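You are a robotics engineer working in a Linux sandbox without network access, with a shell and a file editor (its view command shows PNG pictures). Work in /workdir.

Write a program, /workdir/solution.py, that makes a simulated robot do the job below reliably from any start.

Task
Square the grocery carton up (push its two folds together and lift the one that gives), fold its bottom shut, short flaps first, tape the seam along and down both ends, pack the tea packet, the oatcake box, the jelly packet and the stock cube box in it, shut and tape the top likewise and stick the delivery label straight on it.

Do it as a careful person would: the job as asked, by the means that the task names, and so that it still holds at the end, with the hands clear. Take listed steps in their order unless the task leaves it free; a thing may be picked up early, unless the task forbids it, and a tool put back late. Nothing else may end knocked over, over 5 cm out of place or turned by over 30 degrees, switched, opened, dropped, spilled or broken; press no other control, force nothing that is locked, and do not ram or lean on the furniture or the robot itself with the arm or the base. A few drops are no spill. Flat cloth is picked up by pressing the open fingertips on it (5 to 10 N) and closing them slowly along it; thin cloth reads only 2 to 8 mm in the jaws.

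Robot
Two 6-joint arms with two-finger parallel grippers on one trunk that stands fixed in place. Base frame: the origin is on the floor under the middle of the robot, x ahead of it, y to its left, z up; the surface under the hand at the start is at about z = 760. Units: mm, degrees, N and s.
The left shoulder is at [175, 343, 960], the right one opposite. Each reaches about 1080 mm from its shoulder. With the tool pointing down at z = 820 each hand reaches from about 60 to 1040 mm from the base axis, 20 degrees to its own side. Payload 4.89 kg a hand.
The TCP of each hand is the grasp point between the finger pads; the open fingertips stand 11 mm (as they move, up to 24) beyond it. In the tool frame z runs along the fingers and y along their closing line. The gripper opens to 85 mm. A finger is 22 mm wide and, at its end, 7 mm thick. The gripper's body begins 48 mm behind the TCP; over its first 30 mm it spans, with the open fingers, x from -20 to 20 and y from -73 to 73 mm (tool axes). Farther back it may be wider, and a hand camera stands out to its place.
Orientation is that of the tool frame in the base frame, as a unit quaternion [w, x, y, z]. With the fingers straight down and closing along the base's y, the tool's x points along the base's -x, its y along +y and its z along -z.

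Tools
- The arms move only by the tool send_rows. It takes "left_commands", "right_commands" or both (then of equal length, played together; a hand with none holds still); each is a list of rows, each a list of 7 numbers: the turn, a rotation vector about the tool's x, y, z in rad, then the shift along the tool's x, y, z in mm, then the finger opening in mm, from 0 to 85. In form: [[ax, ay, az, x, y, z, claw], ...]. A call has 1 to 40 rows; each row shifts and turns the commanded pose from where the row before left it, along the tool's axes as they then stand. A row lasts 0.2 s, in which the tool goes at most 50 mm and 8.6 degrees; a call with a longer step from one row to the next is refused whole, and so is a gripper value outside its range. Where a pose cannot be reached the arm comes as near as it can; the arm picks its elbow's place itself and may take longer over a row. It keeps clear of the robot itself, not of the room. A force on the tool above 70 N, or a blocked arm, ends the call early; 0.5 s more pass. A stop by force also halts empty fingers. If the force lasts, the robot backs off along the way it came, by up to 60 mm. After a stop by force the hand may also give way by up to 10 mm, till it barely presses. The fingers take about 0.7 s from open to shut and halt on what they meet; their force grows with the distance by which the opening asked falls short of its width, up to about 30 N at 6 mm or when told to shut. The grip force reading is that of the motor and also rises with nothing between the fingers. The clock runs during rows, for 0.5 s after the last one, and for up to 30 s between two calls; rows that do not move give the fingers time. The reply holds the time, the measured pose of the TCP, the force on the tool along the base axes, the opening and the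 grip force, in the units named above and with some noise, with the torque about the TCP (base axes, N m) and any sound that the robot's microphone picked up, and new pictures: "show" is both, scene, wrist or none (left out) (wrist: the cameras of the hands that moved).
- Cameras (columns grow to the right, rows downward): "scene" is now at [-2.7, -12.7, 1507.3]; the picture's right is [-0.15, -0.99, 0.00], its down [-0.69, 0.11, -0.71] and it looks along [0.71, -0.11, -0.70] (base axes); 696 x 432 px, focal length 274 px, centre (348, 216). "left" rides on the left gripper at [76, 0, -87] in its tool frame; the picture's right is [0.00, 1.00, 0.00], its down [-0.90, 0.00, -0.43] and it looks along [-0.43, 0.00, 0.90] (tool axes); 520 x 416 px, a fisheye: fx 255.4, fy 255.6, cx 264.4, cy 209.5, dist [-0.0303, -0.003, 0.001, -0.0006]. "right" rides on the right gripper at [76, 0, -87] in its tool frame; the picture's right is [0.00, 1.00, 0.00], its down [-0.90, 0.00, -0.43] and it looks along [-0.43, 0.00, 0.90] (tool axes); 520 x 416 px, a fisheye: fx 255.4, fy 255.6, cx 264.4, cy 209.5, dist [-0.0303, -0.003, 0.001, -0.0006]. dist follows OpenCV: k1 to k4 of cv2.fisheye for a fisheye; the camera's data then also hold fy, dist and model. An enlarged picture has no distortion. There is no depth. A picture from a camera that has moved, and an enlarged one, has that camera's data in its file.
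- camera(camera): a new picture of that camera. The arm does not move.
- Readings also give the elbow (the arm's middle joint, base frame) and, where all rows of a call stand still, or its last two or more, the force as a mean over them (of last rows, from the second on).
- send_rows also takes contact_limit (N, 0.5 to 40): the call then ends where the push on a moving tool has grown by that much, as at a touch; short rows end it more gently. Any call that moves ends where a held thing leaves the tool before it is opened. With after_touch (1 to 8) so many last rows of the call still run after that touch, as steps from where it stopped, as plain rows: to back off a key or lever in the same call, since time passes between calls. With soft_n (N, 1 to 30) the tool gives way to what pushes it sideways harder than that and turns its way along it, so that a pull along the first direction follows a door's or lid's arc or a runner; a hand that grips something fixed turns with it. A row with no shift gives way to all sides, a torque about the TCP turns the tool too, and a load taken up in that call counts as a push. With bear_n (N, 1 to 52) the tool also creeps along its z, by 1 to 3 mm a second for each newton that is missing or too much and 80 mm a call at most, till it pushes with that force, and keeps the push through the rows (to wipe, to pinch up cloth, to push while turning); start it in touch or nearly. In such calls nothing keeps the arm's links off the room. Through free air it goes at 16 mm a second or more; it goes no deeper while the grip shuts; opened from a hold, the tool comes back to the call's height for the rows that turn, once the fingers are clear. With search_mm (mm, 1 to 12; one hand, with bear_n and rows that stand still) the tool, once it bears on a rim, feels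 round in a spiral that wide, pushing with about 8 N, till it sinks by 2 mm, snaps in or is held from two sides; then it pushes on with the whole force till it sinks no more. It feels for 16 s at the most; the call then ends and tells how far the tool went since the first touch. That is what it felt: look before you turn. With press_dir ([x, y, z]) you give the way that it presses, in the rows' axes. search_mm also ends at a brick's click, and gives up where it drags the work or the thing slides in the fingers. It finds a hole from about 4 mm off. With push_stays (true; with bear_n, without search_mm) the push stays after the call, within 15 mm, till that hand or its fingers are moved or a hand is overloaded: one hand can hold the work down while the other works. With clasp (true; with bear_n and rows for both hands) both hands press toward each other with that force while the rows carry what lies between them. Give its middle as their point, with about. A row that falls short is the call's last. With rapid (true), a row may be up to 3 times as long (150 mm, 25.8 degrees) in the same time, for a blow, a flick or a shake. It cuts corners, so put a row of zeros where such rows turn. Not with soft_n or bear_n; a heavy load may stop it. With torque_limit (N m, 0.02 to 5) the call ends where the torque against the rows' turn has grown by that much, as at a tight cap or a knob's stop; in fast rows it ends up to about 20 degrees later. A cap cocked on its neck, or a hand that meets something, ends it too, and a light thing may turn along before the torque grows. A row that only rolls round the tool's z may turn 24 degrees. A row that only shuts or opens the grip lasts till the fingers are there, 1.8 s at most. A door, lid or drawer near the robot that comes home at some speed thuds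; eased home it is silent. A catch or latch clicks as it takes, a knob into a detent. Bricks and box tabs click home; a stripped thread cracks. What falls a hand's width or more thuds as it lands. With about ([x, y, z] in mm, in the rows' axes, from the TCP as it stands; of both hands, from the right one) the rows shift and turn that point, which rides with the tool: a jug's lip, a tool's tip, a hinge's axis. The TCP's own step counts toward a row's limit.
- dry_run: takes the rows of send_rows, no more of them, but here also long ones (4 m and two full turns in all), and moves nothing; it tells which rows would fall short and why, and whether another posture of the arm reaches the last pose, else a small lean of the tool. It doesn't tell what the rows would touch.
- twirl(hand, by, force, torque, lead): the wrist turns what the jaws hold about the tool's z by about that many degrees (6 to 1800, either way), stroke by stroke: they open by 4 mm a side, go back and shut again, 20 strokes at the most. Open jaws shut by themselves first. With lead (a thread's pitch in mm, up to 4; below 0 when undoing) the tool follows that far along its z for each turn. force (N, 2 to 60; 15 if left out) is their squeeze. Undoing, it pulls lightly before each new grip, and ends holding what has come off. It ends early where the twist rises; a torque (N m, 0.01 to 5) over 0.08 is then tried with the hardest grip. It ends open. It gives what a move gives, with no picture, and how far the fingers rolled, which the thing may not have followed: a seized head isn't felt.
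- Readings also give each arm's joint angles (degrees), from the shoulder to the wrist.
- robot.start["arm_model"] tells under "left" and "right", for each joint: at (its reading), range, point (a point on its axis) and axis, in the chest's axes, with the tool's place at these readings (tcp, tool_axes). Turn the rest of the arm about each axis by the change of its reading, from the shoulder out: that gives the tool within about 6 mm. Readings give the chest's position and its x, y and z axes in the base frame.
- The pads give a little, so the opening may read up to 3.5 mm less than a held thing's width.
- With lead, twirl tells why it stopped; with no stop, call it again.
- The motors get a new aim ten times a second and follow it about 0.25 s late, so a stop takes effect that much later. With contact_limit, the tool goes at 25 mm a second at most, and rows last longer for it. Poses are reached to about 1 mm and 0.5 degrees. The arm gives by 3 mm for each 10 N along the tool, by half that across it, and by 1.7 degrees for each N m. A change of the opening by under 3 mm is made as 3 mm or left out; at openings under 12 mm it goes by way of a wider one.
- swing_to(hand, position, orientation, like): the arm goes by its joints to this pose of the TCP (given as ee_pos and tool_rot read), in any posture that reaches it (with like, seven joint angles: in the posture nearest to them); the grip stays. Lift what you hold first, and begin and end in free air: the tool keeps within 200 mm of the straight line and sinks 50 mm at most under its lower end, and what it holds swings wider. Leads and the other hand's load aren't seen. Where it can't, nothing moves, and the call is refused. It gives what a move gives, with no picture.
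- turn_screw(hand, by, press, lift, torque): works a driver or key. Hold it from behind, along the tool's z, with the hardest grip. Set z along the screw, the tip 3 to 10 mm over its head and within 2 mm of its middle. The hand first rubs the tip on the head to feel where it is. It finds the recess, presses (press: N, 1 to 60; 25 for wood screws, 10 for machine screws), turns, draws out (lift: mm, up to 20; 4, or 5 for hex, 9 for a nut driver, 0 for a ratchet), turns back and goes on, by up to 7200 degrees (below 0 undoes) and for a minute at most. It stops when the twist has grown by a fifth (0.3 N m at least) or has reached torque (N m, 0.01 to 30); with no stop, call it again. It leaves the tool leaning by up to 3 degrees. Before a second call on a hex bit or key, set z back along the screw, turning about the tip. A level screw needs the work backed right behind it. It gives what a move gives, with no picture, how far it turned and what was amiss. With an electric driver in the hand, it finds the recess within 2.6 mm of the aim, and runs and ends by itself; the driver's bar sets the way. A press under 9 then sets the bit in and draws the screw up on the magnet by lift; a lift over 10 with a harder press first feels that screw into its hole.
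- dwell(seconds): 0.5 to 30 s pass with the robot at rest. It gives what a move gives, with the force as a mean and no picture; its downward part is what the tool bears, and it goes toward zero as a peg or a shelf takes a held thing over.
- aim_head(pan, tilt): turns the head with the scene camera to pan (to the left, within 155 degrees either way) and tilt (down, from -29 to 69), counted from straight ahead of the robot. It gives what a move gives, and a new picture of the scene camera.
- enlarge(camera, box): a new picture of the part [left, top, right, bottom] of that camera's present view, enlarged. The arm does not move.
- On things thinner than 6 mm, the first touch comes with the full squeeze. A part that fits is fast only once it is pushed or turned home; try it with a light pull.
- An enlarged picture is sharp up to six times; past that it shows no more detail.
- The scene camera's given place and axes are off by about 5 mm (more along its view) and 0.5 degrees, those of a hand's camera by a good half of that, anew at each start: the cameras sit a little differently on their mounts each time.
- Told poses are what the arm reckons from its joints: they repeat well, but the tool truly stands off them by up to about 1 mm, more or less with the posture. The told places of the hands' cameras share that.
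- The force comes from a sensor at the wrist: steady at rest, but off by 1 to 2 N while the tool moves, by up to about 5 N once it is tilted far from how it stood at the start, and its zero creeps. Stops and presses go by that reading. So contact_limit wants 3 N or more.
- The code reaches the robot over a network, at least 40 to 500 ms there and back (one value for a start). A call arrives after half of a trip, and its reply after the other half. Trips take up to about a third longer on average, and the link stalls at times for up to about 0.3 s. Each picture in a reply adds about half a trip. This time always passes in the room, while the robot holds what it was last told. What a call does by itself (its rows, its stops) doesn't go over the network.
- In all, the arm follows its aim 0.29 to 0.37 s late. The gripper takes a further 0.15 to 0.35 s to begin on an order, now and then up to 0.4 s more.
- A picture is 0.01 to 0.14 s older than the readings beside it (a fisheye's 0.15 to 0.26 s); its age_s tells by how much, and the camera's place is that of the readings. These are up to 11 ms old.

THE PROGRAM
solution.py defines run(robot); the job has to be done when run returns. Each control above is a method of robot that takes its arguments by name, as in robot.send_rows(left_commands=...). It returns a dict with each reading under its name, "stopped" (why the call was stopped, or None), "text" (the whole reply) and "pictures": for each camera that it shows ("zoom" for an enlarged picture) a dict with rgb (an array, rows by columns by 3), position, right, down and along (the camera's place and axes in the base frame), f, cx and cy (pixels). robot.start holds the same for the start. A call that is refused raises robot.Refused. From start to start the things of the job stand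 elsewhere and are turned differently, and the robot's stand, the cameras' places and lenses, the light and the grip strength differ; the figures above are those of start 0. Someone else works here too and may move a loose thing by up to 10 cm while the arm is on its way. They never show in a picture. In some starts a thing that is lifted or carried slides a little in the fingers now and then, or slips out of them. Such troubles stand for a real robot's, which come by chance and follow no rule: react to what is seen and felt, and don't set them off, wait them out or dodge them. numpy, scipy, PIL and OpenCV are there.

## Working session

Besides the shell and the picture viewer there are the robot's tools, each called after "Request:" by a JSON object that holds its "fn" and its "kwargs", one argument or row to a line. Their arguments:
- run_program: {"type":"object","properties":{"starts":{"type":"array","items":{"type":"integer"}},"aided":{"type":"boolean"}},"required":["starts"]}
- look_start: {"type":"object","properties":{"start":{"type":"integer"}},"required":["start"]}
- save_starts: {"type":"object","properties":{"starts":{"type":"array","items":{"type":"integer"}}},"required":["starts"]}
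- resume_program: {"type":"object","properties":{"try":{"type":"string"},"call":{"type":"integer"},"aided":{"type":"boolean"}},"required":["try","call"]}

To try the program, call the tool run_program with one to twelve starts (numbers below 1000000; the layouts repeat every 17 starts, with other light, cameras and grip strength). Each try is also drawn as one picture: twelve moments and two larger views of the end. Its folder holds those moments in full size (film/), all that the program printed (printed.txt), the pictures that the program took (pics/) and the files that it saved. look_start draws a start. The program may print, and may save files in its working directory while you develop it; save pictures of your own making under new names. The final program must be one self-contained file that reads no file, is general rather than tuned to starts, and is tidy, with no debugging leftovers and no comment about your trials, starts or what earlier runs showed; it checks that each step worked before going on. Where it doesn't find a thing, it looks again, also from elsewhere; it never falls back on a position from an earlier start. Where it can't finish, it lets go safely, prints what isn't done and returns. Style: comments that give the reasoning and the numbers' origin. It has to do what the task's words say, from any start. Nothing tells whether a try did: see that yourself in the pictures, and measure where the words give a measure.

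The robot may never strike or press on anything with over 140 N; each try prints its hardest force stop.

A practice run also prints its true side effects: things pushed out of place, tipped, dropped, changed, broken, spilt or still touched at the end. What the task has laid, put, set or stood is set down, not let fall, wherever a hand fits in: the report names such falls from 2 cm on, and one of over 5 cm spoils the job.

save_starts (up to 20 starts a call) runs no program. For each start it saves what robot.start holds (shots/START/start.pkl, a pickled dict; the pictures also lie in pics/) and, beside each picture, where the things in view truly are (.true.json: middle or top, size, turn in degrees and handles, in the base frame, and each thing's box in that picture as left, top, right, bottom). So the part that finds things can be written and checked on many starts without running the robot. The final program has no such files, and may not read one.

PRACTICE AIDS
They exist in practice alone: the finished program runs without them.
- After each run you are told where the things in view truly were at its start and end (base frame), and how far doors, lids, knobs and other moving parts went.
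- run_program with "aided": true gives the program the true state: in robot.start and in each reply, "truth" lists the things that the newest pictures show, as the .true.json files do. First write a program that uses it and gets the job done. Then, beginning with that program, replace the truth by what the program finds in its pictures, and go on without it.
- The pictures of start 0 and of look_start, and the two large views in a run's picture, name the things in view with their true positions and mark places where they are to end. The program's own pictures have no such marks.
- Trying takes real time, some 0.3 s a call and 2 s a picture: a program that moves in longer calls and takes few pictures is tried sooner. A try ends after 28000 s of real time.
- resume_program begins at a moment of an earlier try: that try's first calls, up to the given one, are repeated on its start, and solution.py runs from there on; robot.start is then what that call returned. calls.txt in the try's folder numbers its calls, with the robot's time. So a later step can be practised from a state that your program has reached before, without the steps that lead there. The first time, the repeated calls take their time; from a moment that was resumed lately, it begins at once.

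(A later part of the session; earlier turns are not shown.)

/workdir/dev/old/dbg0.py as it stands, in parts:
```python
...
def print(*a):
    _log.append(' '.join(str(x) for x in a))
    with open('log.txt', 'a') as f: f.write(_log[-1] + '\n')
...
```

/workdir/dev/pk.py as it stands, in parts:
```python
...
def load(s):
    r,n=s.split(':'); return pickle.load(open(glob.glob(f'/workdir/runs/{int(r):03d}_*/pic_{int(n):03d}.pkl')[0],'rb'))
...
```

```bash
cd /workdir/dev; for f in dbg.py eyes0.py r0.py res.sh mk.sh log.sh fk.py t1.py pk.py orth.py x1.py x2.py; do echo "=== $f"; cat $f; done
```

```text
=== dbg.py


import json, pickle, os, sys, time
np.set_printoptions(precision=1, suppress=True, linewidth=250)
def log(*a):
    with open('log.txt', 'a') as f: f.write(' '.join(str(x) for x in a) + '\n')
def fmt(v): return ','.join('%.1f' % x for x in v)
def truth(r): return {t['name'].replace('grocery carton ', ''): t for t in r.get('truth', [])}
def tr(r):
    T = truth(r); out = []
    for n in sorted(T):
        t = T[n]
        if 'now' in t: out.append('%s=%.0f' % (''.join(w[0] for w in n.split()), t['now']))
        elif n == 'inside': out.append('in %s y%s' % (t.get('top'), t.get('yaw')))
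    return ' '.join(out)
def caller():
    f = sys._getframe(2); names = []
    while f:
        n = f.f_code.co_name
        if n not in ('send', 'move', 'call', 'together', 'travel', '<lambda>', 'run', 'picture', 'run_steps') and f.f_globals is globals(): names.append('%s:%d' % (n, f.f_lineno))
        f = f.f_back
    return '<'.join(names[:2])
class Counted:
    def __init__(s, robot, n=0): s._r = robot; s.n = n; s.start = robot.start; s.Refused = robot.Refused; s.job = None; s.peek = None; s.box = (270, 120, 420, 240)
    def __getattr__(s, name):
        f = getattr(s._r, name)
        def call(**kw):
            s.n += 1; r = f(**kw); g = s.job; who = caller()
            line = '%d t%.0f %s' % (s.n, r.get('t', 0), who)
            if r.get('pictures'): s.last = r
            if name == 'send_rows':
                for h in HANDS:
                    F = np.array(r[h + '_ft_force'])
                    if h + '_commands' in kw or np.linalg.norm(F) > 6.5:
                        p = np.array(r[h + '_ee_pos']); e = p - g.aim[h][0]
                        line += ' |%s %s' % (h[0], ','.join('%.0f' % x for x in p)) + (' e' + fmt(e) if np.abs(e).max() > 1.5 else '') + ' F' + fmt(F) + ' w%.0f' % r[h + '_width']
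            else:
                line += ' ' + name + ' ' + tr(r)
                for k, p in r['pictures'].items():
                    pickle.dump(dict(pic=p, truth=truth(r), who=who, now={k: v for k, v in g.now.items() if k not in ('pictures', 'truth')}, state=snapshot(g)), open('pic_%03d.pkl' % s.n, 'wb'))
            odd = [l.replace('the force on the tool changed by as much as was asked', 'TOUCH').split('; the commanded')[0][:160] for l in r['text'].splitlines() if not l.startswith(('t:', 'left_', 'right_', 'chest', 'head pan', 'left joints', 'right joints'))]
            log(line, *(odd if name == 'send_rows' else []))
            if name == 'send_rows' and s.peek and s.peek(who):
                s.n += 1; q = s._r.enlarge(camera='scene', box=list(s.box)); log('   ', s.n, 'peek', tr(q))
            return r
        return call
def snapshot(g):
    def enc(v):
        if isinstance(v, Spot): return ('Spot', v.x, v.y, v.heading)
        if isinstance(v, dict): return {k: enc(x) for k, x in v.items()}
        return v
    return {k: enc(v) for k, v in g.__dict__.items() if k not in ('robot', 'now', 'arm')}
def restore(g, s):
    def dec(v):
        if isinstance(v, tuple) and len(v) == 4 and isinstance(v[0], str) and v[0] == 'Spot': return Spot(*v[1:])
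        if isinstance(v, dict): return {k: dec(x) for k, x in v.items()}
        return v
    g.__dict__.update({k: dec(v) for k, v in s.items()})
def shot(g, box=(250, 110, 430, 250)):
    try: return g.robot.enlarge(camera='scene', box=list(box))
    except Exception as e: log('no shot', e)
def wrap(a, about=0.0, period=180.0): return (a - about + period / 2) % period - period / 2 + about
def box_truth(T):
    for k in ('top flap', 'bottom flap', 'wall'):
        if 'left ' + k in T and 'right ' + k in T:
            key = 'centre' if k == 'wall' else 'pivot'
            a, b = np.array(T['left ' + k][key]), np.array(T['right ' + k][key]); d = a - b
            return Spot(*((a + b) / 2)[:2], wrap(math.degrees(math.atan2(d[1], d[0])) - 90))
    for k in ('top flap', 'bottom flap'):
        if 'front ' + k in T and 'back ' + k in T:
            a, b = np.array(T['front ' + k]['pivot']), np.array(T['back ' + k]['pivot']); d = a - b
            return Spot(*((a + b) / 2)[:2], wrap(math.degrees(math.atan2(d[1], d[0]))))
    i = T['inside']; return Spot(*i['top'][:2], wrap(i['yaw'] + 90))
class Truth:
    def true_goods(s):
        for n, t in truth(s.robot.last).items():
            if n in GOODS: s.goods[n] = Spot(*t['centre'][:2], wrap(t['yaw'] + 90))
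    def true_tube(s):
        T = truth(s.robot.last); i = T['inside']; c = Spot(*i['top'][:2], i['yaw'] + 90).moved(v=44.3)
        s.carton = c; s.skew = T['left wall']['now'] if 'left wall' in T else 180 - T['back wall']['now']
    def true_box(s):
        s.carton = box_truth(truth(s.robot.last))
    def true_gun(s):
        t = truth(s.robot.last)['red tape gun']; g = Spot(*t['handles'][0][:2], t['yaw']); s.gun = g.moved(u=33, v=236)
    def true_gun_in_hand(s):
        t = truth(s.robot.last)['red tape gun']; p, R = s.pose('right')
        ce, ha = R.T @ (np.array(t['centre']) - p), R.T @ (np.array(t['handles'][0]) - p)
        d = math.degrees(math.atan2(ce[2] - ha[2], ce[0] - ha[0]))
        Rg = turn([0, 1, 0], -d) @ np.diag([1., -1, -1]); log('gun in hand: delta %.1f handle' % d, ha); ha[1] = 0
        s.gun_in_hand = ha - Rg @ vec(-236, 33, 0), Rg
class Dev(Job, Truth): pass
def run_steps(robot, source=None, first=0, last=99, cls=None, after=None, peek=None):
    c = Counted(robot); c.peek = peek and (lambda who: re.search(peek, who))
    if source:
        s = pickle.load(open('/workdir/runs/%s/ck_%d.pkl' % (source, first), 'rb'))
        c.start = {**s['start'], **robot.start}; c.n = s['n']
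    g = (cls or Dev)(c); c.job = g
    if source: restore(g, s['state'])
    for i, (name, step) in enumerate(g.steps()):
        if i < first: continue
        pickle.dump(dict(n=c.n, state=snapshot(g), start={k: c.start[k] for k in ('arm_model', 'chest position')}), open('ck_%d.pkl' % i, 'wb'))
        log('==== STEP', i, name, 'from call', c.n, 'real %.0f' % (time.time() % 100000))
        if i > last: break
        try: step()
        except Exception as e:
            import traceback; log(traceback.format_exc(limit=-4)); shot(g); return g
        if after: after(g)
        if after and name.startswith('tape'): ends(g)
    return g

def ends(g):
    c = g.carton; top = c_top(g)
    for h in HANDS:
        k = SIDE[h]; g.rest(*HANDS)
        pose = c.tip((k * 200, 0, top + 60), (-k * 0.35, 0, -1), (k, 0, 0), 85)
        g.travel(**{h: [shifted(pose, UP * 60), pose]}); g.picture(h); g.travel(**{h: [shifted(pose, UP * 60)]})
    g.rest(*HANDS)
def c_top(g): return 104 if g.packed else 188
def mid(robot, source, step, n):
    c = Counted(robot); s = pickle.load(open('/workdir/runs/%s/ck_%d.pkl' % (source, step), 'rb'))
    c.start = {**s['start'], **robot.start}; c.n = n
    g = Dev(c); c.job = g; restore(g, s['state']); g.settle(); g.opening = {h: g.width(h) for h in HANDS}
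    return g
=== eyes0.py


CAMERA_AT = vec(76, 0, -87)


class Eyes(Rig):
    def __init__(self, robot):
        super().__init__(robot)
        self.goods, self.packed = {}, []

    def view(self, hand, target, distance, heading):
        side = vec(cos(heading), sin(heading), 0)
        R = frame(side * sin(10) - UP * cos(10), side)
        pose = target + (UP - side * 0.06) * distance - R @ CAMERA_AT, R, 85
        self.travel(**{hand: [pose]})
        return self.picture(hand)

    def picture(self, hand):
        return self.robot.camera(camera=hand)["pictures"][hand]

    def find_goods(self):
        self.view("left", vec(720, 280, 800), 350, -20); self.true_goods(); self.rest("left")

    def find_good(self, name):
        self.view("left", self.goods[name].at(0, 0, 40), 200, -20); self.true_goods()

    def find_flat(self):
        self.view("right", self.carton.at(85, 0, 7) if hasattr(self, "carton") else vec(750, -40, 767), 350, 30); self.true_tube(); self.rest("right")

    def find_lying(self):
        c = self.carton
        self.view("right", c.at(85 * cos(self.skew), 0, 170 * sin(self.skew)), 280, 30); self.true_tube(); self.rest("right")

    def find_box(self, end, state, hand="left"):
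        c = self.carton
        self.rest(*HANDS)
        self.view(hand, c.at(0, 0, MIDDLE[end] + WALL / 2 + {"open": 86, "ajar": 30, "shut": 10}[state]), 190, c.heading); self.true_box()

    def find_gun(self):
        self.view("right", vec(740, -380, 810), 280, 15); self.true_gun()

    def measure_gun(self):
        self.picture("right"); self.true_gun_in_hand()
=== r0.py


def run(robot):
    run_steps(robot, after=shot)
=== res.sh
#!/bin/bash
# usage: res.sh RUN first [last]  -> builds solution.py for resuming, prints the call number
cd /workdir/dev; src=$(basename $(ls -d ../runs/$1_*)); printf "\n\ndef run(robot):\n    run_steps(robot, '%s', %s, %s, after=shot, peek='%s')\n" $src $2 ${3:-99} "$4" > /tmp/r.py
./mk.sh core.py ${EYES:-eyes0.py} job.py dbg.py /tmp/r.py; echo $src; grep "STEP $2 " ../runs/$src/log.txt
=== mk.sh
#!/bin/bash
# usage: mk.sh file...   -> solution.py
cd /workdir/dev; cat "$@" > ../solution.py; python3 -m py_compile ../solution.py
=== log.sh
#!/bin/bash
cd /workdir; d=$(ls -d runs/* | sort -V | tail -1); echo $d; cat $d/log.txt | sed 's/inside[^;]*; //; s/  */ /g; s/\[ /[/g; s/\.0\b//g' | tail -${1:-200}; tail -5 $d/printed.txt
=== fk.py
import sys
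args = sys.argv[1:]; sys.argv = sys.argv[:1]
exec(open('/workdir/dev/fake.py').read().split("if __name__")[0])
exec(compile(open(args[0]).read(), 'sol', 'exec'))
Fake.enlarge = lambda s, **k: s.reply()
for n in map(int, args[1:]):
    r = Fake(n); g = Kin(r); r.job = g; r.step = 'look'; g.survey(); g.carton = g.work; r.step = 'label top'; r.bad.clear()
    t = r.T['delivery label']; g.label = Spot(*t['centre'][:2], t['yaw'] + 90)
    try: trial(g)
    except Trouble as e: print(n, 'TROUBLE', e, r.who)
    for k, v in r.bad.items(): print(n, k[1:], '%.0f' % v[0], v[1])
=== t1.py
import sys,time; sys.path.insert(0,'/workdir/dev')
from pk import *
for f in ('core.py','sizes.py','sight.py'): exec(open('/workdir/dev/'+f).read())
exec(open('/workdir/dev/dbg.py').read().split('class Truth')[0])
def tube(T):
    i=T['inside']; c=Spot(*i['top'][:2],i['yaw']+90).moved(v=44.3); return c,(T['left wall']['now'] if 'left wall' in T else 180-T['back wall']['now'])
def draw(photo,parts,r):
    im=cv2.resize(photo.rgb[:270],None,fx=1.5,fy=1.5); spot,shapes=r[:2]
    m=np.vstack([p[s] for p,s in zip(parts,shapes)]); uv=photo.pixels(spot.at(0,0,0)+m[:,:3]@spot.axes.T)
    for (x,y),k in zip(uv,m[:,6]): cv2.circle(im,(int(x*1.5+.75),int(y*1.5+.75)),1,(0,0,255) if k<0 else (0,255,0),-1)
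    return im
if __name__=='__main__':
  ims=[]; rng=np.random.default_rng(0)
  def test(s,parts,true,reach=110,swing=25,note=''):
    d=load(s); ph=Photo(d['pic'],0); t0=time.time(); P=Plan(ph); t1=time.time()
    g=Spot(true.x+rng.uniform(-70,70),true.y+rng.uniform(-70,70),true.heading+rng.uniform(-15,15))
    r=P.fit(parts,g,reach,swing); print(s,note,'err',fmt(true.local(r[0].at(0,0,0))[:2]),'%.1f'%(r[0].heading-true.heading),r[1],'q %.2f %.2f'%r[2:],'t %.1f %.1f'%(t1-t0,time.time()-t1)); ims.append(draw(ph,parts,r))
  for s,sk in (('33:6',[2]),('33:30',range(20,56)),('33:43',range(70,96))):
    c,k=tube(load(s)['truth']); test(s,lying_carton(sk),c,note=k)
  for s,e in (('33:57','bottom'),('38:94','bottom'),('38:159','bottom'),('39:234','top'),('40:286','top')):
    T=load(s)['truth']
    for f in (open_carton,ajar_carton,shut_carton): test(s,f(e),box_truth(T),note=f.__name__)
  for s in ('33:3',):
    for n in GOODS: t=load(s)['truth'][n]; test(s,packet(n,4),Spot(*t['centre'][:2],t['yaw']+90),150,90,n)
  t=load('38:97')['truth']['red tape gun']; test('38:97',tape_gun(),Spot(*t['handles'][0][:2],t['yaw']).moved(u=-1,v=6))
  t=load('41:374')['truth']['delivery label']; test('41:374',label(75),Spot(*t['centre'][:2],t['yaw']+90))
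  for s,n,h in (('39:234','oatcake box',47),('39:234','jelly packet',7),('39:249','stock cube box',35),('38:203','tea packet',7)):
    t=load(s)['truth'][n]; test(s,packet(n,h),Spot(*t['centre'][:2],t['yaw']+90),100,30,n)
  t=load('44:447')['truth']['delivery label']; test('44:447',label(106),Spot(*t['centre'][:2],t['yaw']+90))
  sheet(ims[-6:],2)
=== pk.py
import pickle,glob,cv2,numpy as np,sys
def load(s):
    r,n=s.split(':'); return pickle.load(open(glob.glob(f'/workdir/runs/{int(r):03d}_*/pic_{int(n):03d}.pkl')[0],'rb'))
def sheet(ims,cols,out='/tmp/m.png'):
    h=max(i.shape[0] for i in ims); w=max(i.shape[1] for i in ims)
    ims=[cv2.copyMakeBorder(i,0,h-i.shape[0],0,w-i.shape[1],0) for i in ims]
    while len(ims)%cols: ims.append(ims[0]*0)
    cv2.imwrite(out,np.vstack([np.hstack(ims[i:i+cols]) for i in range(0,len(ims),cols)])[...,::-1])
if __name__=='__main__':
    ims=[]
    for s in sys.argv[2:]:
        im=load(s)['pic']['rgb'].copy(); cv2.putText(im,s,(2,14),0,0.5,(255,255,0)); ims.append(im)
    sheet(ims,int(sys.argv[1]))
=== orth.py
import sys; sys.path.insert(0,'/workdir/dev')
from pk import *; from ortho import project
exec(open('/workdir/dev/core.py').read())
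def orth(pic,c,h,U,V,k=4,grid=10):
    u,v=np.meshgrid(np.arange(U[0],U[1],1/k),np.arange(V[1],V[0],-1/k))
    P=c.at(0,0,h)+u[...,None]*c.U+v[...,None]*c.V
    uv=project(pic,P).astype(np.float32); im=cv2.remap(pic['rgb'],uv[...,0],uv[...,1],cv2.INTER_CUBIC)
    for a in range(U[0]//grid*grid,U[1],grid):
        for b in range(V[0]//grid*grid,V[1],grid): cv2.circle(im,(int((a-U[0])*k),int((V[1]-b)*k)),3 if a==b==0 else 2 if a%(5*grid)==0 and b%(5*grid)==0 else 1,(0,0,255),-1)
    return im
if __name__=='__main__':
  ims=[]
  for s,n in (('38:190','tea packet'),('38:206','oatcake box'),('39:221','jelly packet'),('39:237','stock cube box')):
    d=load(s); t=d['truth'][n]; c=Spot(*t['centre'][:2],t['yaw']+90); im=orth(d['pic'],c,t['foot_top_z'][1]-760,(-75,75),(-45,45)); ims.append(im)
    hsv=cv2.cvtColor(im[260:270,150:450].astype(np.float32)/255,cv2.COLOR_RGB2HSV); print(n,np.median(hsv.reshape(-1,3),0))
  sheet(ims,2)
=== x1.py


def run(robot):
    g = mid(robot, '036_start0', 6, 128); g.opening = dict(left=0, right=0)
    g.carton = c = Spot(697, -39, 30); top = 188.25; wall = END + ROLLER
    g.picture('right'); g.true_gun_in_hand()
    def gun(u, h, tilt):
        nose = c.U * sin(tilt) - UP * cos(tilt)
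        return g.gun_pose(c.at(u, 0, h), np.column_stack([nose, np.cross(nose, c.V), -c.V]))
    g.move(right=[gun(-wall - 4, top - 7, 52)])
    left = -wall - 4 + g.bear('right', c.U, 7, 16); log('left', left + wall)
    g.move(right=[gun(left, top - 30, 52)] * 3, step=3)
    g.move(right=[gun(-wall - 3, top - 30, 52), gun(-wall - 3, top - 7, 52)] + [gun(-wall - 3, top - 7, t) for t in range(52, 81, 4)], step=5)
    left = -wall - 3 + g.bear('right', c.U, 4, 16); log('left', left + wall)
    g.move(right=[gun(left, top - 30, 80)] * 3, step=3)
    g.move(right=[gun(left + 2, top - 30, 80), gun(left + 2, top - 56, 80), gun(left + 2, top - 56, 80)], step=3)
    g.picture('right')
    g.move(right=[gun(-wall - 20, top - 56, 80), gun(-wall - 60, top - 56, 80)], step=10)
    g.picture('right')
    g.move(right=[gun(-wall - 115, top - 56, 80)], step=10)
    g.picture('right'); shot(g)
=== x2.py


def trial(g):
    c = g.carton = g.carton if hasattr(g, 'label') else Spot(702.5, -51, 27)
    top = 105.5
    def look():
        r = shot(g, (275, 165, 365, 225))
        if 'truth' in r:
            t = truth(r).get('delivery label'); log('   LABEL', t and (fmt(c.local(np.array(t['centre']))), t['yaw'], t['tilt'], t['foot_top_z']))
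    def press(u, h, op=44): return c.tip((u, -46, top + h), (sin(20), 0, -cos(20)), (-1, 0, 0), op, (FINGER, 0))
    g.opening['left'] = 44.0; g.zero['left'] = vec(0.9, -0.1, 1.6)
    g.rest("right")
    g.stroke("left", c.U * 91, -UP, 8, 32); look()
    g.move(left=[g.here("left", UP * 15)] * 3, step=5); look()
    g.move(left=[press(-25, 12)] * 2); g.bear("left", -UP, 8, 22)
    g.stroke("left", -c.U * 28, -UP, 8, 32); look()
    g.move(left=[g.here("left", UP * 15), g.here("left", UP * 100)], step=10); g.rest("left"); look()
    g.view("left", c.at(0, 0, 104), 200, c.heading)
    g.travel(left=[c.tip((-190, -46, top + 20), (sin(60), 0, -cos(60)), UP, 85)]); g.picture("left")
    g.robot.enlarge(camera="left", box=[180, 150, 350, 290])


def run(robot):
    trial(mid(robot, '040_start0', 15, 424))
```

```bash
cd /workdir/dev; cat fake.py; cat clear.py; ls ../runs | tail -5; ls ../shots; ls ../runs/044 | head -30; cat ../shots/0/*.true.json | head -c 3000; ls ../shots/0 ../shots/0/pics
```

```text
import sys, pickle, json, glob, collections
src = ''.join(open('/workdir/dev/' + f).read() for f in ('core.py', 'eyes0.py', 'job.py', 'dbg.py')); exec(compile(src, 'sol', 'exec'))
open('/tmp/sol.py', 'w').write(src)
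def seg(a, b, r, name): return [(a + (b - a) * t, r, name) for t in np.linspace(0, 1, max(2, int(np.linalg.norm(b - a) / 20)))]
def body(A, q, op):
    p, R, P, _ = A.forward(q); z = R[:, 2]; wc = p - 242 * z
    lat = unit(P[4] - P[3]); d5 = unit(wc - P[4])
    s = seg(P[2], P[3], 40, 'fore') + seg(P[3] - lat * 15, P[4], 42, 'w1') + seg(P[4] - d5 * 15, wc, 42, 'w2') + seg(wc - z * 15, p - 135 * z, 39, 'w3')
    s += seg(P[2] - lat * 10, P[2] + lat * 135, 60, 'elbow')
    th = 46 * (1 - op / 85); ey, ez = 30.6 + 31.5 * cos(th) + 3.8 * sin(th), -86 + 31.5 * sin(th) - 3.8 * cos(th)
    dy, dz = ey + 6.1 * cos(th) - 47.1 * sin(th), ez + 6.1 * sin(th) + 47.1 * cos(th)
    for sy in (-1, 1):
        for sx in (-1, 1):
            s += [(p + R @ vec(sx * 8, sy * ey, ez), 8, 'knuckle'), (p + R @ vec(sx * 8, sy * dy, dz), 8, 'knuckle'), (p + R @ vec(sx * 8, sy * (dy + ey) / 2, (dz + ez) / 2), 8, 'knuckle'), (p + R @ vec(sx * 12, sy * 35, -90), 8, 'palm')]
        s += [(p + R @ vec(0, sy * (op / 2 + 5), -5), 8, 'finger')]
    for zz in (-98, -110): s += [(p + R @ vec(84, 0, zz), 14, 'cam'), (p + R @ vec(-42, 0, zz), 13, 'block')]
    return s, p, R
def arr(b): return np.array([x[0] for x in b]), np.array([x[1] for x in b], float)
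def gap(a, b):
    (Pa, ra), (Pb, rb) = arr(a), arr(b)
    D = np.linalg.norm(Pa[:, None] - Pb[None], axis=2) - ra[:, None] - rb[None]
    i, j = np.unravel_index(D.argmin(), D.shape); return D[i, j], a[i][2] + '-' + b[j][2]
def boxgap(b, spot, size, h0=0):
    P, r = arr(b); L = (P - spot.at(0, 0, h0 + size[2] / 2)) @ spot.axes
    D = np.linalg.norm(np.maximum(np.abs(L) - np.array(size) / 2, 0), axis=1) - r; i = D.argmin(); return D[i], b[i][2]
def gunbody(o, RG):
    s = seg(o + RG @ vec(-285, 33, 0), o + RG @ vec(-165, 33, 0), 17, 'handle') + [(o + RG @ vec(0, 0, c), 13, 'roller') for c in (-14, 14)]
    return s + [(o + RG @ vec(-106 + 42 * cos(a), 60 + 42 * sin(a), c), 13, 'roll') for a in range(0, 360, 30) for c in (-14, 14)]
class Fake:
    class Refused(Exception): pass
    def __init__(s, n):
        s.start = pickle.load(open(f'/workdir/shots/{n}/start.pkl', 'rb')); s.A = {h: Arm(s.start, h) for h in HANDS}
        s.q = {h: s.A[h].at.copy() for h in HANDS}; s.p = {h: s.A[h].forward(s.q[h])[:2] for h in HANDS}; s.op = dict(left=85, right=85); s.T = {}
        for f in glob.glob(f'/workdir/shots/{n}/pics/*.true.json'):
            for t in json.load(open(f))['things']: s.T[t['name']] = t
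        t = s.T['tea packet']['centre']; s.dx = 70 * (t[0] > 680); s.dy = 70 * (t[1] > 290)
        s.T.setdefault('red tape gun', dict(centre=[758, -327], handles=[[664, -344]], yaw=-1))
        s.bad = collections.OrderedDict(); s.calls = s.rows = 0; s.start = {**s.start, **s.reply()}
    def reply(s, stopped=None):
        r = dict(t=0, stopped=stopped, text='', pictures=dict(left=None, right=None))
        for h in HANDS:
            x, y, z, w = Rotation.from_matrix(s.p[h][1]).as_quat(); q = s.q[h]
            r.update({h + '_ee_pos': s.p[h][0], h + '_tool_rot': [w, x, y, z], h + '_ft_force': [0, 0, 0], h + '_joint angles': [q[0], q[1], 0, *q[2:]]})
            r[h + '_width'] = s.op[h] or (22 if 'gun' in getattr(s, 'who', '') else 3.6)
        return r
    def camera(s, camera): return s.reply()
    def flag(s, kind, val, what=''):
        k = (s.step, s.who, kind)
        if k not in s.bad or val < s.bad[k][0]: s.bad[k] = (val, what)
    def send_rows(s, left_commands=None, right_commands=None, contact_limit=None, **kw):
        s.who = caller(); C = {h: c for h, c in zip(HANDS, (left_commands, right_commands)) if c}; n = len(next(iter(C.values()))); s.calls += 1
        stop = None
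        if contact_limit and contact_limit <= 7:
            d = np.linalg.norm(next(iter(C.values()))[0][3:6])
            if n < 40: n -= int(4 / d + 0.5); stop = 'touch'
        for i in range(n):
            s.rows += 1
            for h, c in C.items():
                r = c[i]; p, R = s.p[h]
                assert np.linalg.norm(r[3:6]) <= 50 and np.linalg.norm(r[:3]) <= math.radians(8.6)
                s.p[h] = p + R @ np.array(r[3:6]), R @ Rotation.from_rotvec(r[:3]).as_matrix(); s.op[h] = r[6]
                q = s.A[h].follow(s.p[h], s.q[h])
                if q is None: s.flag(h + ' UNREACHABLE', -1, fmt(s.p[h][0])); continue
                if np.abs(q - s.q[h]).max() > 25: s.flag(h + ' jump', -np.abs(q - s.q[h]).max(), fmt(q))
                s.q[h] = q; m = np.minimum(q - s.A[h].range[:, 0], s.A[h].range[:, 1] - q)
                if q[2] < 28: s.flag(h + ' elbow', q[2])
                m[2] = 99
                if m.min() < 3: s.flag(h + ' limit', m.min(), fmt(q))
                if min(abs(q[4]), 180 - abs(q[4])) < 20: s.flag(h + ' singular', abs(q[4]))
            if i % 2 and i < n - 1: continue
            g = s.job; B = {}
            for h in HANDS: B[h], p, R = body(s.A[h], s.q[h], s.op[h])
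            if g.carries['right'] == 'tape gun':
                B['right'] = B['right'] + gunbody(p + R @ g.gun_in_hand[0], R @ g.gun_in_hand[1])
            d, w = gap(B['left'], B['right'])
            if d < 25: s.flag('arms', d, w)
            lab = s.T['delivery label']
            obs = dict(table=(Spot(950 + s.dx, -300 + s.dy, 0), (1400, 800, 40), -40), leaflet=(Spot(1015 + s.dx, -90 + s.dy, 0), (420, 200, 100), 0), leaflet2=(Spot(1040 + s.dx, -90 + s.dy, 0), (420, 200, 265), 0),
                       goods=(Spot(760 + s.dx, 247 + s.dy, 0), (125, 300, 44), 0), feeder=(Spot(lab['centre'][0] + 14, lab['centre'][1], 0), (124, 146, 76), 0))
            t = s.T['red tape gun']
            if g.carries['right'] != 'tape gun': G = Spot(*t['handles'][0][:2], t['yaw']).moved(u=33, v=236); obs['gun'] = (G.moved(u=-63, v=-106), (100, 70, 58), 0); obs['gun2'] = (G.moved(u=-63, v=-106), (70, 100, 58), 0); obs['handle'] = (Spot(*t['handles'][0][:2], t['yaw']), (24, 130, 46), 0)
            if hasattr(g, 'carton') and not s.step.startswith(('look', 'open', 'square', 'stand', 'turn', 'set')):
                rim = MIDDLE['bottom' if 'bottom' in s.step else 'top'] + 50.5
                obs['carton'] = (g.carton, (247, 177, rim), 0)
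                if s.step.startswith('pack'):
                    del obs['carton']
                    for k in (-1, 1): obs['end%d' % k] = (g.carton.moved(u=k * 122), (3.5, 177, rim + 86), 0); obs['flank%d' % k] = (g.carton.moved(v=k * 87), (247, 3.5, rim + 86), 0)
            for h in C:
                b = [x for x in B[h] if x[2] not in ('finger', 'roller')]
                for name, o in obs.items():
                    d, w = boxgap(b, *o)
                    if d < 12: s.flag(h + ' ' + name, d, w)
        return s.reply(stop)
class Kin(Job):
    def true_goods(s):
        for n in GOODS: t = s.robot.T[n]; s.goods[n] = Spot(*t['centre'][:2], wrap(t['yaw'] + 90))
    def true_tube(s):
        if not hasattr(s, 'carton'): i = s.robot.T['grocery carton inside']; s.carton = Spot(*i['top'][:2], i['yaw'] + 90).moved(v=44.3); s.skew = 2
    def true_box(s): pass
    def bear(s, hand, d, n, most=0):
        k = 0.0 if most == 8 else 20.0 if n > 20 else 7.0
        s.move(**{hand: [s.here(hand, d * k)]}); return k
    def true_gun(s): t = s.robot.T['red tape gun']; s.gun = Spot(*t['handles'][0][:2], t['yaw']).moved(u=33, v=236)
    def true_gun_in_hand(s): pass
if __name__ == '__main__':
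    allbad = collections.OrderedDict(); only = [a for a in sys.argv[1:] if not a.isdigit()]
    for n in [int(a) for a in sys.argv[1:] if a.isdigit()]:
        r = Fake(n); g = Kin(r); r.job = g
        for name, step in g.steps():
            r.step = name
            try: step()
            except Trouble as e: print(n, name, 'TROUBLE', e, r.who); g.carries = dict.fromkeys(HANDS); g.carton = g.work
        print(n, 'calls', r.calls, 'rows', r.rows, 'work', g.work)
        for k, v in r.bad.items():
            k = (k[1], k[2]); e = allbad.setdefault(k, [v[0], v[1], set()]); e[2].add(n)
            if v[0] < e[0]: e[:2] = v
    for k, e in allbad.items(): print('%-42s %-18s %6.0f %s %s' % (*k, e[0], e[1], sorted(e[2])))
import pickle, numpy as np, math
exec(open('/workdir/dev/old/core0.py').read())
np.set_printoptions(precision=0, suppress=True, linewidth=200)
S0 = pickle.load(open('/workdir/shots/0/start.pkl', 'rb'))
AR = {h: Arm(S0, h) for h in HANDS}
def sd(a): return math.sin(math.radians(a))
def cd(a): return math.cos(math.radians(a))
def seg(a, b, r, name): return [(a + (b - a) * t, r, name) for t in np.linspace(0, 1, max(2, int(np.linalg.norm(b - a) / 15)))]
def body(h, q):
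    p, R, P, A = AR[h].forward(q); z = R[:, 2]; wc = p - 242 * z
    lat = unit(P[4] - P[3]); d5 = unit(wc - P[4])
    s = seg(P[2], P[3], 42, 'fore') + seg(P[3] - lat * 15, P[4], 44, 'w1') + seg(P[4] - d5 * 15, wc, 44, 'w2') + seg(wc - z * 15, p - 125 * z, 42, 'w3')
    s += seg(P[2] - lat * 10, P[2] + lat * 135, 60, 'elbow') + seg(P[1], P[2] + lat * 130, 55, 'upper')
    s += seg(p + R @ vec(0, -55, -50), p + R @ vec(0, 55, -50), 22, 'knuckle') + seg(p + R @ vec(0, 0, 10), p + R @ vec(0, 0, -100), 20, 'finger')
    s += [(p + R @ vec(82, 0, -104), 24, 'cam'), (p + R @ vec(-40, 0, -104), 24, 'block')]
    return s
def gunbody(o, RG):
    return seg(o + RG @ vec(-290, 33, 0), o + RG @ vec(-165, 33, 0), 19, 'handle') + [(o + RG @ vec(-106, 60, 0), 60, 'roll'), (o, 28, 'roller')]
def gap(a, b):
    Pa = np.array([x[0] for x in a]); Pb = np.array([x[0] for x in b])
    D = np.linalg.norm(Pa[:, None] - Pb[None], axis=2) - np.array([x[1] for x in a])[:, None] - np.array([x[1] for x in b])[None]
    i, j = np.unravel_index(D.argmin(), D.shape); return '%4.0f %s-%s' % (D[i, j], a[i][2], b[j][2])
def ik(h, p, R, q0=None):
    A = AR[h]; q = A.at.copy() if q0 is None else q0
    p0, R0 = A.forward(q)[:2]; rv = Rotation.from_matrix(R0.T @ R).as_rotvec()
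    for t in np.linspace(0, 1, 12)[1:]:
        q = A.inverse(p0 + (p - p0) * t, R0 @ Rotation.from_rotvec(rv * t).as_matrix(), q)
        if q is None: return None
    return q
def gun_gap(b, o, RG):
    """spheres against the gun as a slab |c|<29 with outline of discs"""
    discs = [(-106, 60, 56), (0, 0, 14), (-11, 22, 10)] + [(a, 33, 19) for a in range(-280, -150, 15)] + [(a, -a * 0.25, 22) for a in range(-150, -10, 15)]
    best = (1e9, '')
    for p, r, n in b:
        l = RG.T @ (p - o); dc = max(0, abs(l[2]) - 29)
        dp = max(0, min(math.hypot(l[0] - a, l[1] - bb) - rr for a, bb, rr in discs))
        best = min(best, (math.hypot(dc, dp) - r, n))
    return '%4.0f %s' % best
def hand_points(p, R, op):
    """finer outline of the gripper: points with small radii"""
    s = []
    k = np.interp(op, [0, 85], [62, 75]); zk = np.interp(op, [0, 85], [-62, -38])
    for sy in (-1, 1):
        for sx in (-1, 1):
            for x, y, z in ((11, op / 2 + 7, tip_reach(op)), (11, op / 2 + 13, -15), (14, k, zk), (20, k, zk - 10), (20, 40, -95)):
                s.append((p + R @ vec(sx * x, sy * y, z), 0, 'finger'))
        for z in (-86, -123): s.append((p + R @ vec(-55, sy * 20, z), 0, 'block')); s.append((p + R @ vec(98, sy * 15, z), 0, 'cam'))
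    return s
040_start0
041_start0
042_start0
043_start0
044_start0
0
1
10
11
12
13
14
15
16
2
3
4
5
6
7
8
9
../shots/0:
pics
start.pkl

../shots/0/pics:
000_left.json
000_left.png
000_left.true.json
000_right.json
000_right.png
000_right.true.json
000_scene.json
000_scene.png
000_scene.true.jsonls: cannot access '../runs/044': No such file or directory
cat: '../shots/0/*.true.json': No such file or directory
```

```bash
cd /workdir; python3 -c "
import json
for t in json.load(open('shots/0/pics/000_scene.true.json'))['things']: print(t)
"; ls runs/044_start0 | head -50; cat dev/ortho.py; tail -30 runs/044_start0/log.txt | cut -c1-220
```

```text
{'name': 'tea packet', 'centre': [640.0, 247.0, 784.0], 'size': [110.0, 52.0, 40.0], 'yaw': -88.0, 'tilt': 0, 'foot_top_z': [764.0, 804.0], 'box': [220, 233, 258, 257]}
{'name': 'grocery carton inside', 'top': [706.0, 19.0, 848.0], 'size': [228.0, 158.0], 'yaw': -96.0}
{'name': 'oatcake box', 'centre': [719.0, 247.0, 784.0], 'size': [115.0, 50.0, 40.0], 'yaw': -92.0, 'tilt': 0, 'foot_top_z': [764.0, 804.0], 'box': [223, 218, 261, 237]}
{'name': 'jelly packet', 'centre': [798.0, 246.0, 778.0], 'size': [85.0, 54.0, 28.0], 'yaw': -89.0, 'tilt': 0, 'foot_top_z': [764.0, 792.0], 'box': [232, 206, 258, 220]}
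{'name': 'stock cube box', 'centre': [877.0, 245.0, 777.0], 'size': [75.0, 48.0, 26.0], 'yaw': -93.0, 'tilt': 0, 'foot_top_z': [764.0, 790.0], 'box': [236, 194, 258, 207]}
{'name': 'delivery label', 'centre': [674.0, -557.0, 835.0], 'size': [76.0, 114.0, 0.0], 'yaw': -94.0, 'tilt': 0, 'foot_top_z': [834.0, 836.0], 'box': [447, 192, 478, 214]}
{'name': 'grocery carton right bottom flap', 'centre': [641.0, -180.0, 765.0], 'handles': [[609.0, -150.0, 764.0]], 'moves': 'turns', 'axis': [0.1, 0.99, -0.03], 'pivot': [684.0, -184.0, 765.0], 'now': -0.0, 'shut_open': [90.0, 0.0]}
{'name': 'grocery carton back bottom flap', 'centre': [640.0, -145.0, 772.0], 'handles': [[602.0, -180.0, 772.0]], 'moves': 'turns', 'axis': [-0.1, -1.0, 0.0], 'pivot': [683.0, -149.0, 772.0], 'now': 0.0, 'shut_open': [90.0, 0.0], 'box': [321, 223, 388, 245]}
{'name': 'grocery carton back wall', 'centre': [734.0, -154.0, 772.0], 'moves': 'turns', 'axis': [-1.0, 0.1, 0.0], 'pivot': [722.0, -274.0, 770.0], 'now': 178.0, 'shut_open': [90.0, 0.0], 'box': [320, 205, 385, 227]}
{'name': 'red tape gun', 'centre': [758.0, -397.0, 789.0], 'size': [307.0, 125.0, 58.0], 'yaw': -1.0, 'tilt': 0, 'foot_top_z': [760.0, 818.0], 'handles': [[664.0, -414.0, 789.0]], 'box': [392, 176, 432, 232]}
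{'name': 'grocery carton back top flap', 'centre': [827.0, -163.0, 772.0], 'handles': [[862.0, -167.0, 772.0]], 'moves': 'turns', 'axis': [0.1, 1.0, 0.0], 'pivot': [784.0, -159.0, 772.0], 'now': 0.0, 'shut_open': [90.0, 0.0], 'box': [321, 191, 380, 207]}
{'name': 'label feeder', 'centre': [700.0, -559.0, 797.0], 'size': [120.0, 118.0, 75.0], 'yaw': -94.0, 'tilt': 0, 'foot_top_z': [760.0, 835.0], 'box': [435, 188, 480, 222]}
{'name': 'grocery carton front bottom flap', 'centre': [657.0, 24.0, 762.0], 'handles': [[626.0, 66.0, 762.0]], 'moves': 'turns', 'axis': [0.1, 1.0, 0.0], 'pivot': [700.0, 20.0, 762.0], 'now': 0.0, 'shut_open': [90.0, 0.0], 'box': [272, 228, 339, 249]}
{'name': 'grocery carton left bottom flap', 'centre': [664.0, 59.0, 769.0], 'handles': [[627.0, 35.0, 770.0]], 'moves': 'turns', 'axis': [-0.1, -0.99, 0.03], 'pivot': [707.0, 55.0, 769.0], 'now': 0.0, 'shut_open': [90.0, 0.0], 'box': [271, 225, 319, 247]}
{'name': 'grocery carton left wall', 'centre': [754.0, 50.0, 769.0], 'moves': 'turns', 'axis': [-1.0, 0.1, 0.0], 'pivot': [746.0, -35.0, 770.0], 'now': 2.0, 'shut_open': [90.0, 0.0], 'box': [274, 208, 320, 229]}
calls.txt
film
film.png
log.txt
pic_431.pkl
pic_433.pkl
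pic_442.pkl
pic_445.pkl
pic_447.pkl
pic_449.pkl
pic_450.pkl
pics
printed.txt
solution.py
import pickle, cv2, numpy as np, sys
def project(pic, P):
    d = (P - np.array(pic['position'])) @ np.column_stack([pic['right'], pic['down'], pic['along']])
    if 'dist' not in pic or pic['dist'] is None:
        return np.stack([pic['cx'] + pic['f'] * d[..., 0] / d[..., 2], pic['cy'] + pic['f'] * d[..., 1] / d[..., 2]], -1)
    r = np.hypot(d[..., 0], d[..., 1]) + 1e-9; th = np.arctan2(r, d[..., 2]); k = pic['dist']
    s = th * (1 + k[0] * th**2 + k[1] * th**4 + k[2] * th**6 + k[3] * th**8) / r
    return np.stack([pic['cx'] + pic['f'] * s * d[..., 0], pic['cy'] + pic['fy'] * s * d[..., 1]], -1)
def ortho(pic, z, x0, x1, y0, y1, res=1.0):
    X, Y = np.meshgrid(np.arange(x1, x0, -res), np.arange(y1, y0, -res), indexing='ij')
    uv = project(pic, np.stack([X, Y, np.full_like(X, z)], -1)).astype(np.float32)
    return cv2.remap(pic['rgb'], uv[..., 0], uv[..., 1], cv2.INTER_LINEAR)
if __name__ == '__main__':
    ims = []
    for s in (0, 1, 4, 8, 11, 13):
        S = pickle.load(open(f'/workdir/shots/{s}/start.pkl', 'rb')); p = S['pictures']['right']
        if s == 0: print({k: v for k, v in p.items() if k != 'rgb'})
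        im = ortho(p, 760., 480., 1080., -650., 450., 1.5)[:, :, ::-1].copy()
        for x in range(500, 1080, 50): r = int((1080 - x) / 1.5); cv2.line(im, (0, r), (20, r), (0, 255, 255)); cv2.line(im, (400, r), (410, r), (0, 255, 255)); cv2.putText(im, str(x), (22, r + 4), 0, 0.35, (0, 255, 255))
        for y in range(-600, 450, 100): c = int((450 - y) / 1.5); cv2.line(im, (c, 0), (c, 400), (255, 255, 0)); cv2.putText(im, str(y), (c + 2, 395), 0, 0.35, (0, 255, 255))
        cv2.putText(im, str(s), (80, 20), 0, 0.7, (0, 255, 255), 2); ims.append(im)
    cv2.imwrite('/tmp/m.png', np.vstack([np.hstack(ims[i:i + 2]) for i in (0, 2, 4)]))
425 t1099 rest:383<trial:887 |l 648,-43,891 F0.6,0.4,7.7 w44 |r 560,-400,1099 F0.7,0.0,0.0 w85
426 t1101 bear:291<stroke:296 |l 648,-43,891 F1.9,-0.6,8.9 w44
427 t1104 stroke:298<trial:888 |l 662,-70,890 F0.5,0.2,7.3 w45
428 t1106 bear:291<stroke:299 |l 662,-70,890 F1.1,-0.3,9.9 w45
429 t1108 stroke:298<trial:888 |l 676,-97,890 F-1.2,3.6,8.9 w45
430 t1111 stroke:298<trial:888 |l 689,-124,890 F-1.7,3.1,9.4 w45
431 t0 shot:812<look:882 enlarge btf=88 bw=91 ftf=88 ltf=90 lw=89 rtf=90 rw=89
   LABEL ('45.1,-43.7,107.0', 29.0, 2, [865.0, 868.0])
432 t1113 trial:889 |l 689,-125,901 e-0.0,-0.5,-3.0 F1.2,0.2,1.2 w44
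433 t0 shot:812<look:882 enlarge btf=88 bw=91 ftf=88 ltf=90 lw=89 rtf=90 rw=89
   LABEL ('45.1,-43.7,107.0', 29.0, 2, [865.0, 868.0])
434 t1114 trial:890 |l 651,-53,898 e-0.3,-0.9,-3.4 F1.1,-0.1,0.9 w44
435 t1115 bear:291<trial:890 |l 651,-53,896 e-0.2,-0.9,-3.2 F1.0,0.0,1.5 w44
436 t1117 bear:291<trial:890 |l 651,-53,892 e-0.5,-1.1,-3.4 F1.1,0.3,1.2 w44
437 t1118 bear:291<trial:890 |l 651,-53,891 e-0.7,-0.8,-1.7 F0.6,-0.6,3.9 w44
438 t1120 bear:291<trial:890 |l 651,-53,890 F0.8,0.1,8.2 w44
439 t1121 bear:291<trial:890 |l 652,-53,890 F1.2,0.3,8.9 w44
440 t1124 stroke:298<trial:891 |l 640,-29,890 e0.8,-2.1,0.9 F2.6,-3.8,8.6 w44
441 t1125 bear:291<stroke:299 |l 640,-29,890 e0.7,-1.6,1.2 F3.4,-4.7,9.5 w44
442 t0 shot:812<look:882 enlarge btf=88 bw=91 ftf=88 ltf=90 lw=89 rtf=90 rw=89
   LABEL ('36.1,-45.9,107.0', 29.0, 2, [865.0, 868.0])
443 t1128 trial:892 |l 639,-28,986 e-0.1,-0.6,-2.3 F0.9,-0.4,1.5 w44
444 t1131 rest:383<trial:892 |l 561,401,1099 F0.1,-0.6,0.2 w85
445 t0 shot:812<look:882 enlarge btf=88 bw=91 rtf=90 rw=89
   LABEL ('36.1,-45.9,107.0', 29.0, 2, [865.0, 868.0])
446 t1136 view:315<trial:893 |l 640,-83,963 e1.0,0.3,-1.7 F0.7,-0.5,0.5 w85
447 t0 view:316<trial:893 camera btf=88 bw=91 ftf=88 ltf=90 lw=89 rtf=90 rw=89
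448 t1144 trial:894 |l 570,106,891 F1.0,-0.9,4.1 w85
449 t0 trial:894 camera btf=88 bw=91 ftf=88 ltf=90 lw=89 rtf=90 rw=89
450 t0 trial:895 enlarge btf=88 bw=91 ftf=88 lbf=90 ltf=90 lw=89 rw=89
```

View /workdir/start0/pics/000_scene.png

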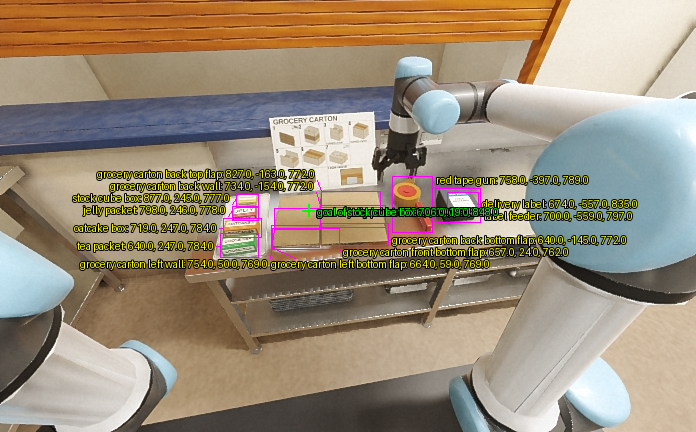

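```bash
cd /workdir; grep -n "camera" runs/038*/log.txt runs/040*/log.txt runs/036*/log.txt runs/037*/log.txt | grep -i "measure_gun\|run" | cut -c1-150; grep -h "gun in hand" runs/03[4-9]*/log.txt runs/040*/log.txt
```

```text
runs/038_start0/log.txt:4:94 t0 view:300<find_box:321 camera bbf=44 bw=91 fbf=52 ftf=2 in [697.0, -39.0, 941.0] y-60.0 lbf=88 ltf=0 lw=89 rbf=88 rw=89
runs/038_start0/log.txt:7:97 t0 view:300<find_gun:324 camera bbf=44 fbf=52 ftf=2 in [697.0, -39.0, 941.0] y-60.0 lw=89 rbf=88 rtf=0 rw=89
runs/038_start0/log.txt:14:104 t0 measure_gun:327<tape:670 camera bbf=44 bw=91 fbf=52 in [697.0, -39.0, 941.0] y-60.0 rbf=88 rtf=0 rw=89
runs/038_start0/log.txt:54:143 t0 measure_gun:327<return_gun:647 camera bbf=90 fbf=90 in [703.0, -38.0, 941.0] y-58.0 lbf=90 lw=89 rbf=90 rtf=0 rw=89
runs/038_start0/log.txt:63:151 t0 ends:837 camera bbf=90 btf=2 bw=91 fbf=90 ftf=-0 in [703.0, -38.0, 941.0] y-58.0 lbf=90 ltf=0 lw=89 rbf=90
runs/038_start0/log.txt:67:155 t0 ends:837 camera bbf=90 bw=91 fbf=90 in [703.0, -38.0, 941.0] y-58.0 lbf=90 rbf=90 rtf=0 rw=89
runs/038_start0/log.txt:72:159 t0 view:300<find_box:321 camera bbf=90 bw=91 fbf=90 ftf=-0 in [703.0, -38.0, 941.0] y-58.0 lbf=90 ltf=0 lw=89 rbf=90 rw
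runs/038_start0/log.txt:101:187 t0 view:300<find_box:321 camera bbf=90 btf=1 bw=91 ftf=0 in [672.0, -31.0, 768.0] y-90.0 ltf=0 lw=89 rbf=90 rtf=0 rw=8
runs/038_start0/log.txt:104:190 t0 view:300<find_good:309 camera bbf=90 btf=1 bw=91 fbf=90 ftf=0 lbf=90 ltf=0 lw=89 rtf=0
runs/038_start0/log.txt:118:203 t0 view:300<find_box:321 camera bbf=90 btf=1 bw=91 ftf=0 in [672.0, -31.0, 768.0] y-90.0 lbf=90 ltf=0 lw=89 rtf=0 rw=8
runs/038_start0/log.txt:121:206 t0 view:300<find_good:309 camera bbf=90 btf=1 bw=91 fbf=90 ftf=0 lbf=90 ltf=0 lw=89 rtf=0
runs/038_start0/log.txt:134:218 t0 view:300<find_box:321 camera bbf=90 btf=1 bw=91 ftf=0 lbf=90 ltf=0 lw=89 rbf=90 rtf=0 rw=89
runs/040_start0/log.txt:4:286 t0 view:316<find_box:337 camera bbf=90 btf=52 bw=91 ftf=45 lbf=90 ltf=88 lw=89 rbf=90 rtf=88 rw=89
runs/040_start0/log.txt:7:289 t0 view:316<find_gun:340 camera bbf=90 btf=52 bw=91 ftf=45 lw=89 rbf=90 rtf=88 rw=89
runs/040_start0/log.txt:14:296 t0 measure_gun:343<tape:686 camera bbf=90 btf=52 bw=91 fbf=90 ftf=45 rbf=90 rtf=88 rw=89
runs/040_start0/log.txt:77:358 t0 measure_gun:343<return_gun:663 camera btf=90 bw=91 rbf=90 rtf=90 rw=89
runs/040_start0/log.txt:86:366 t0 ends:868 camera btf=90 bw=91 ftf=90 ltf=90 lw=89 rtf=90 rw=89
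runs/040_start0/log.txt:90:370 t0 ends:868 camera btf=90 bw=91 ftf=90 ltf=90 lw=89 rtf=90 rw=89
runs/036_start0/log.txt:4:69 t0 view:300<find_box:321 camera bbf=0 bw=91 fbf=0 ftf=0 in [696.0, -38.0, 941.0] y-61.0 lbf=-0 ltf=0 lw=89 rbf=-0 rw=89
runs/036_start0/log.txt:30:94 t0 view:300<find_box:321 camera bbf=44 bw=91 fbf=52 ftf=2 in [697.0, -39.0, 941.0] y-60.0 lbf=88 ltf=0 lw=89 rbf=88 rw=8
runs/036_start0/log.txt:33:97 t0 view:300<find_gun:324 camera bbf=44 fbf=52 ftf=2 in [697.0, -39.0, 941.0] y-60.0 lw=89 rbf=88 rtf=0 rw=89
runs/036_start0/log.txt:40:104 t0 measure_gun:327<tape:669 camera bbf=44 bw=91 fbf=52 in [697.0, -39.0, 941.0] y-60.0 lbf=88 rbf=88 rtf=0 rw=89
runs/036_start0/log.txt:79:142 t0 measure_gun:327<return_gun:646 camera bbf=90 fbf=90 in [699.0, -38.0, 941.0] y-60.0 lbf=90 lw=89 rbf=90 rtf=0 rw=89
runs/036_start0/log.txt:88:150 t0 ends:836 camera bbf=90 btf=2 bw=91 fbf=90 ftf=0 in [699.0, -38.0, 941.0] y-60.0 lbf=90 ltf=0 lw=89 rbf=90
runs/036_start0/log.txt:92:154 t0 ends:836 camera bbf=90 bw=91 fbf=90 in [699.0, -38.0, 941.0] y-60.0 lbf=90 rbf=90 rtf=0 rw=89
runs/036_start0/log.txt:97:158 t0 view:300<find_box:321 camera bbf=90 bw=91 fbf=90 ftf=0 in [699.0, -38.0, 941.0] y-60.0 lbf=90 ltf=0 lw=89 rbf=90 rw=
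runs/037_start0/log.txt:1:129 t0  camera bbf=90 bw=91 fbf=90 ftf=0 lbf=90 ltf=0 lw=89 rbf=90 rw=89
runs/037_start0/log.txt:23:148 t0  camera bbf=90 bw=91 fbf=90 ftf=0 lbf=90 ltf=0 lw=89 rbf=90 rw=89
runs/037_start0/log.txt:25:150 t0  camera bbf=90 bw=91 fbf=90 ftf=0 lbf=90 ltf=0 lw=89 rbf=90 rw=89
runs/037_start0/log.txt:27:152 t0  camera bbf=90 bw=91 fbf=90 ftf=0 lbf=90 ltf=0 lw=89 rbf=90 rw=89
gun in hand: delta 0.6 handle [-59.1   0.5   4.1]
gun in hand: delta 3.2 handle [-55.6  -0.2   0.3]
gun in hand: delta 0.3 handle [-58.9   0.4   5.7]
gun in hand: delta 0.3 handle [-59.1  -0.9   5.6]
gun in hand: delta 0.3 handle [-59.2   1.    6.2]
gun in hand: delta -0.4 handle [-58.4  -0.2   6.2]
gun in hand: delta -0.7 handle [-54.2  -0.9   7.3]
gun in hand: delta 19.6 handle [-49.1   0.7 -10.1]
gun in hand: delta 20.1 handle [-48.3  -1.  -10.9]
gun in hand: delta 22.5 handle [-41.3   0.5  -9.6]
gun in hand: delta 25.2 handle [-37.2  -0.1 -10.8]
```

```bash
cd /workdir/dev; python3 pk.py 3 38:104 38:143 40:296 40:358 37:148 38:97 38:151 40:366 40:370; grep -n "gun in hand" ../runs/03[678]*/log.txt ../runs/040*/log.txt
```

```text
../runs/036_start0/log.txt:41:gun in hand: delta 0.3 handle [-59.2   1.    6.2]
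../runs/036_start0/log.txt:80:gun in hand: delta -0.4 handle [-58.4  -0.2   6.2]
../runs/037_start0/log.txt:2:gun in hand: delta -0.7 handle [-54.2  -0.9   7.3]
../runs/038_start0/log.txt:15:gun in hand: delta 19.6 handle [-49.1   0.7 -10.1]
../runs/038_start0/log.txt:55:gun in hand: delta 20.1 handle [-48.3  -1.  -10.9]
../runs/040_start0/log.txt:15:gun in hand: delta 22.5 handle [-41.3   0.5  -9.6]
../runs/040_start0/log.txt:78:gun in hand: delta 25.2 handle [-37.2  -0.1 -10.8]
```

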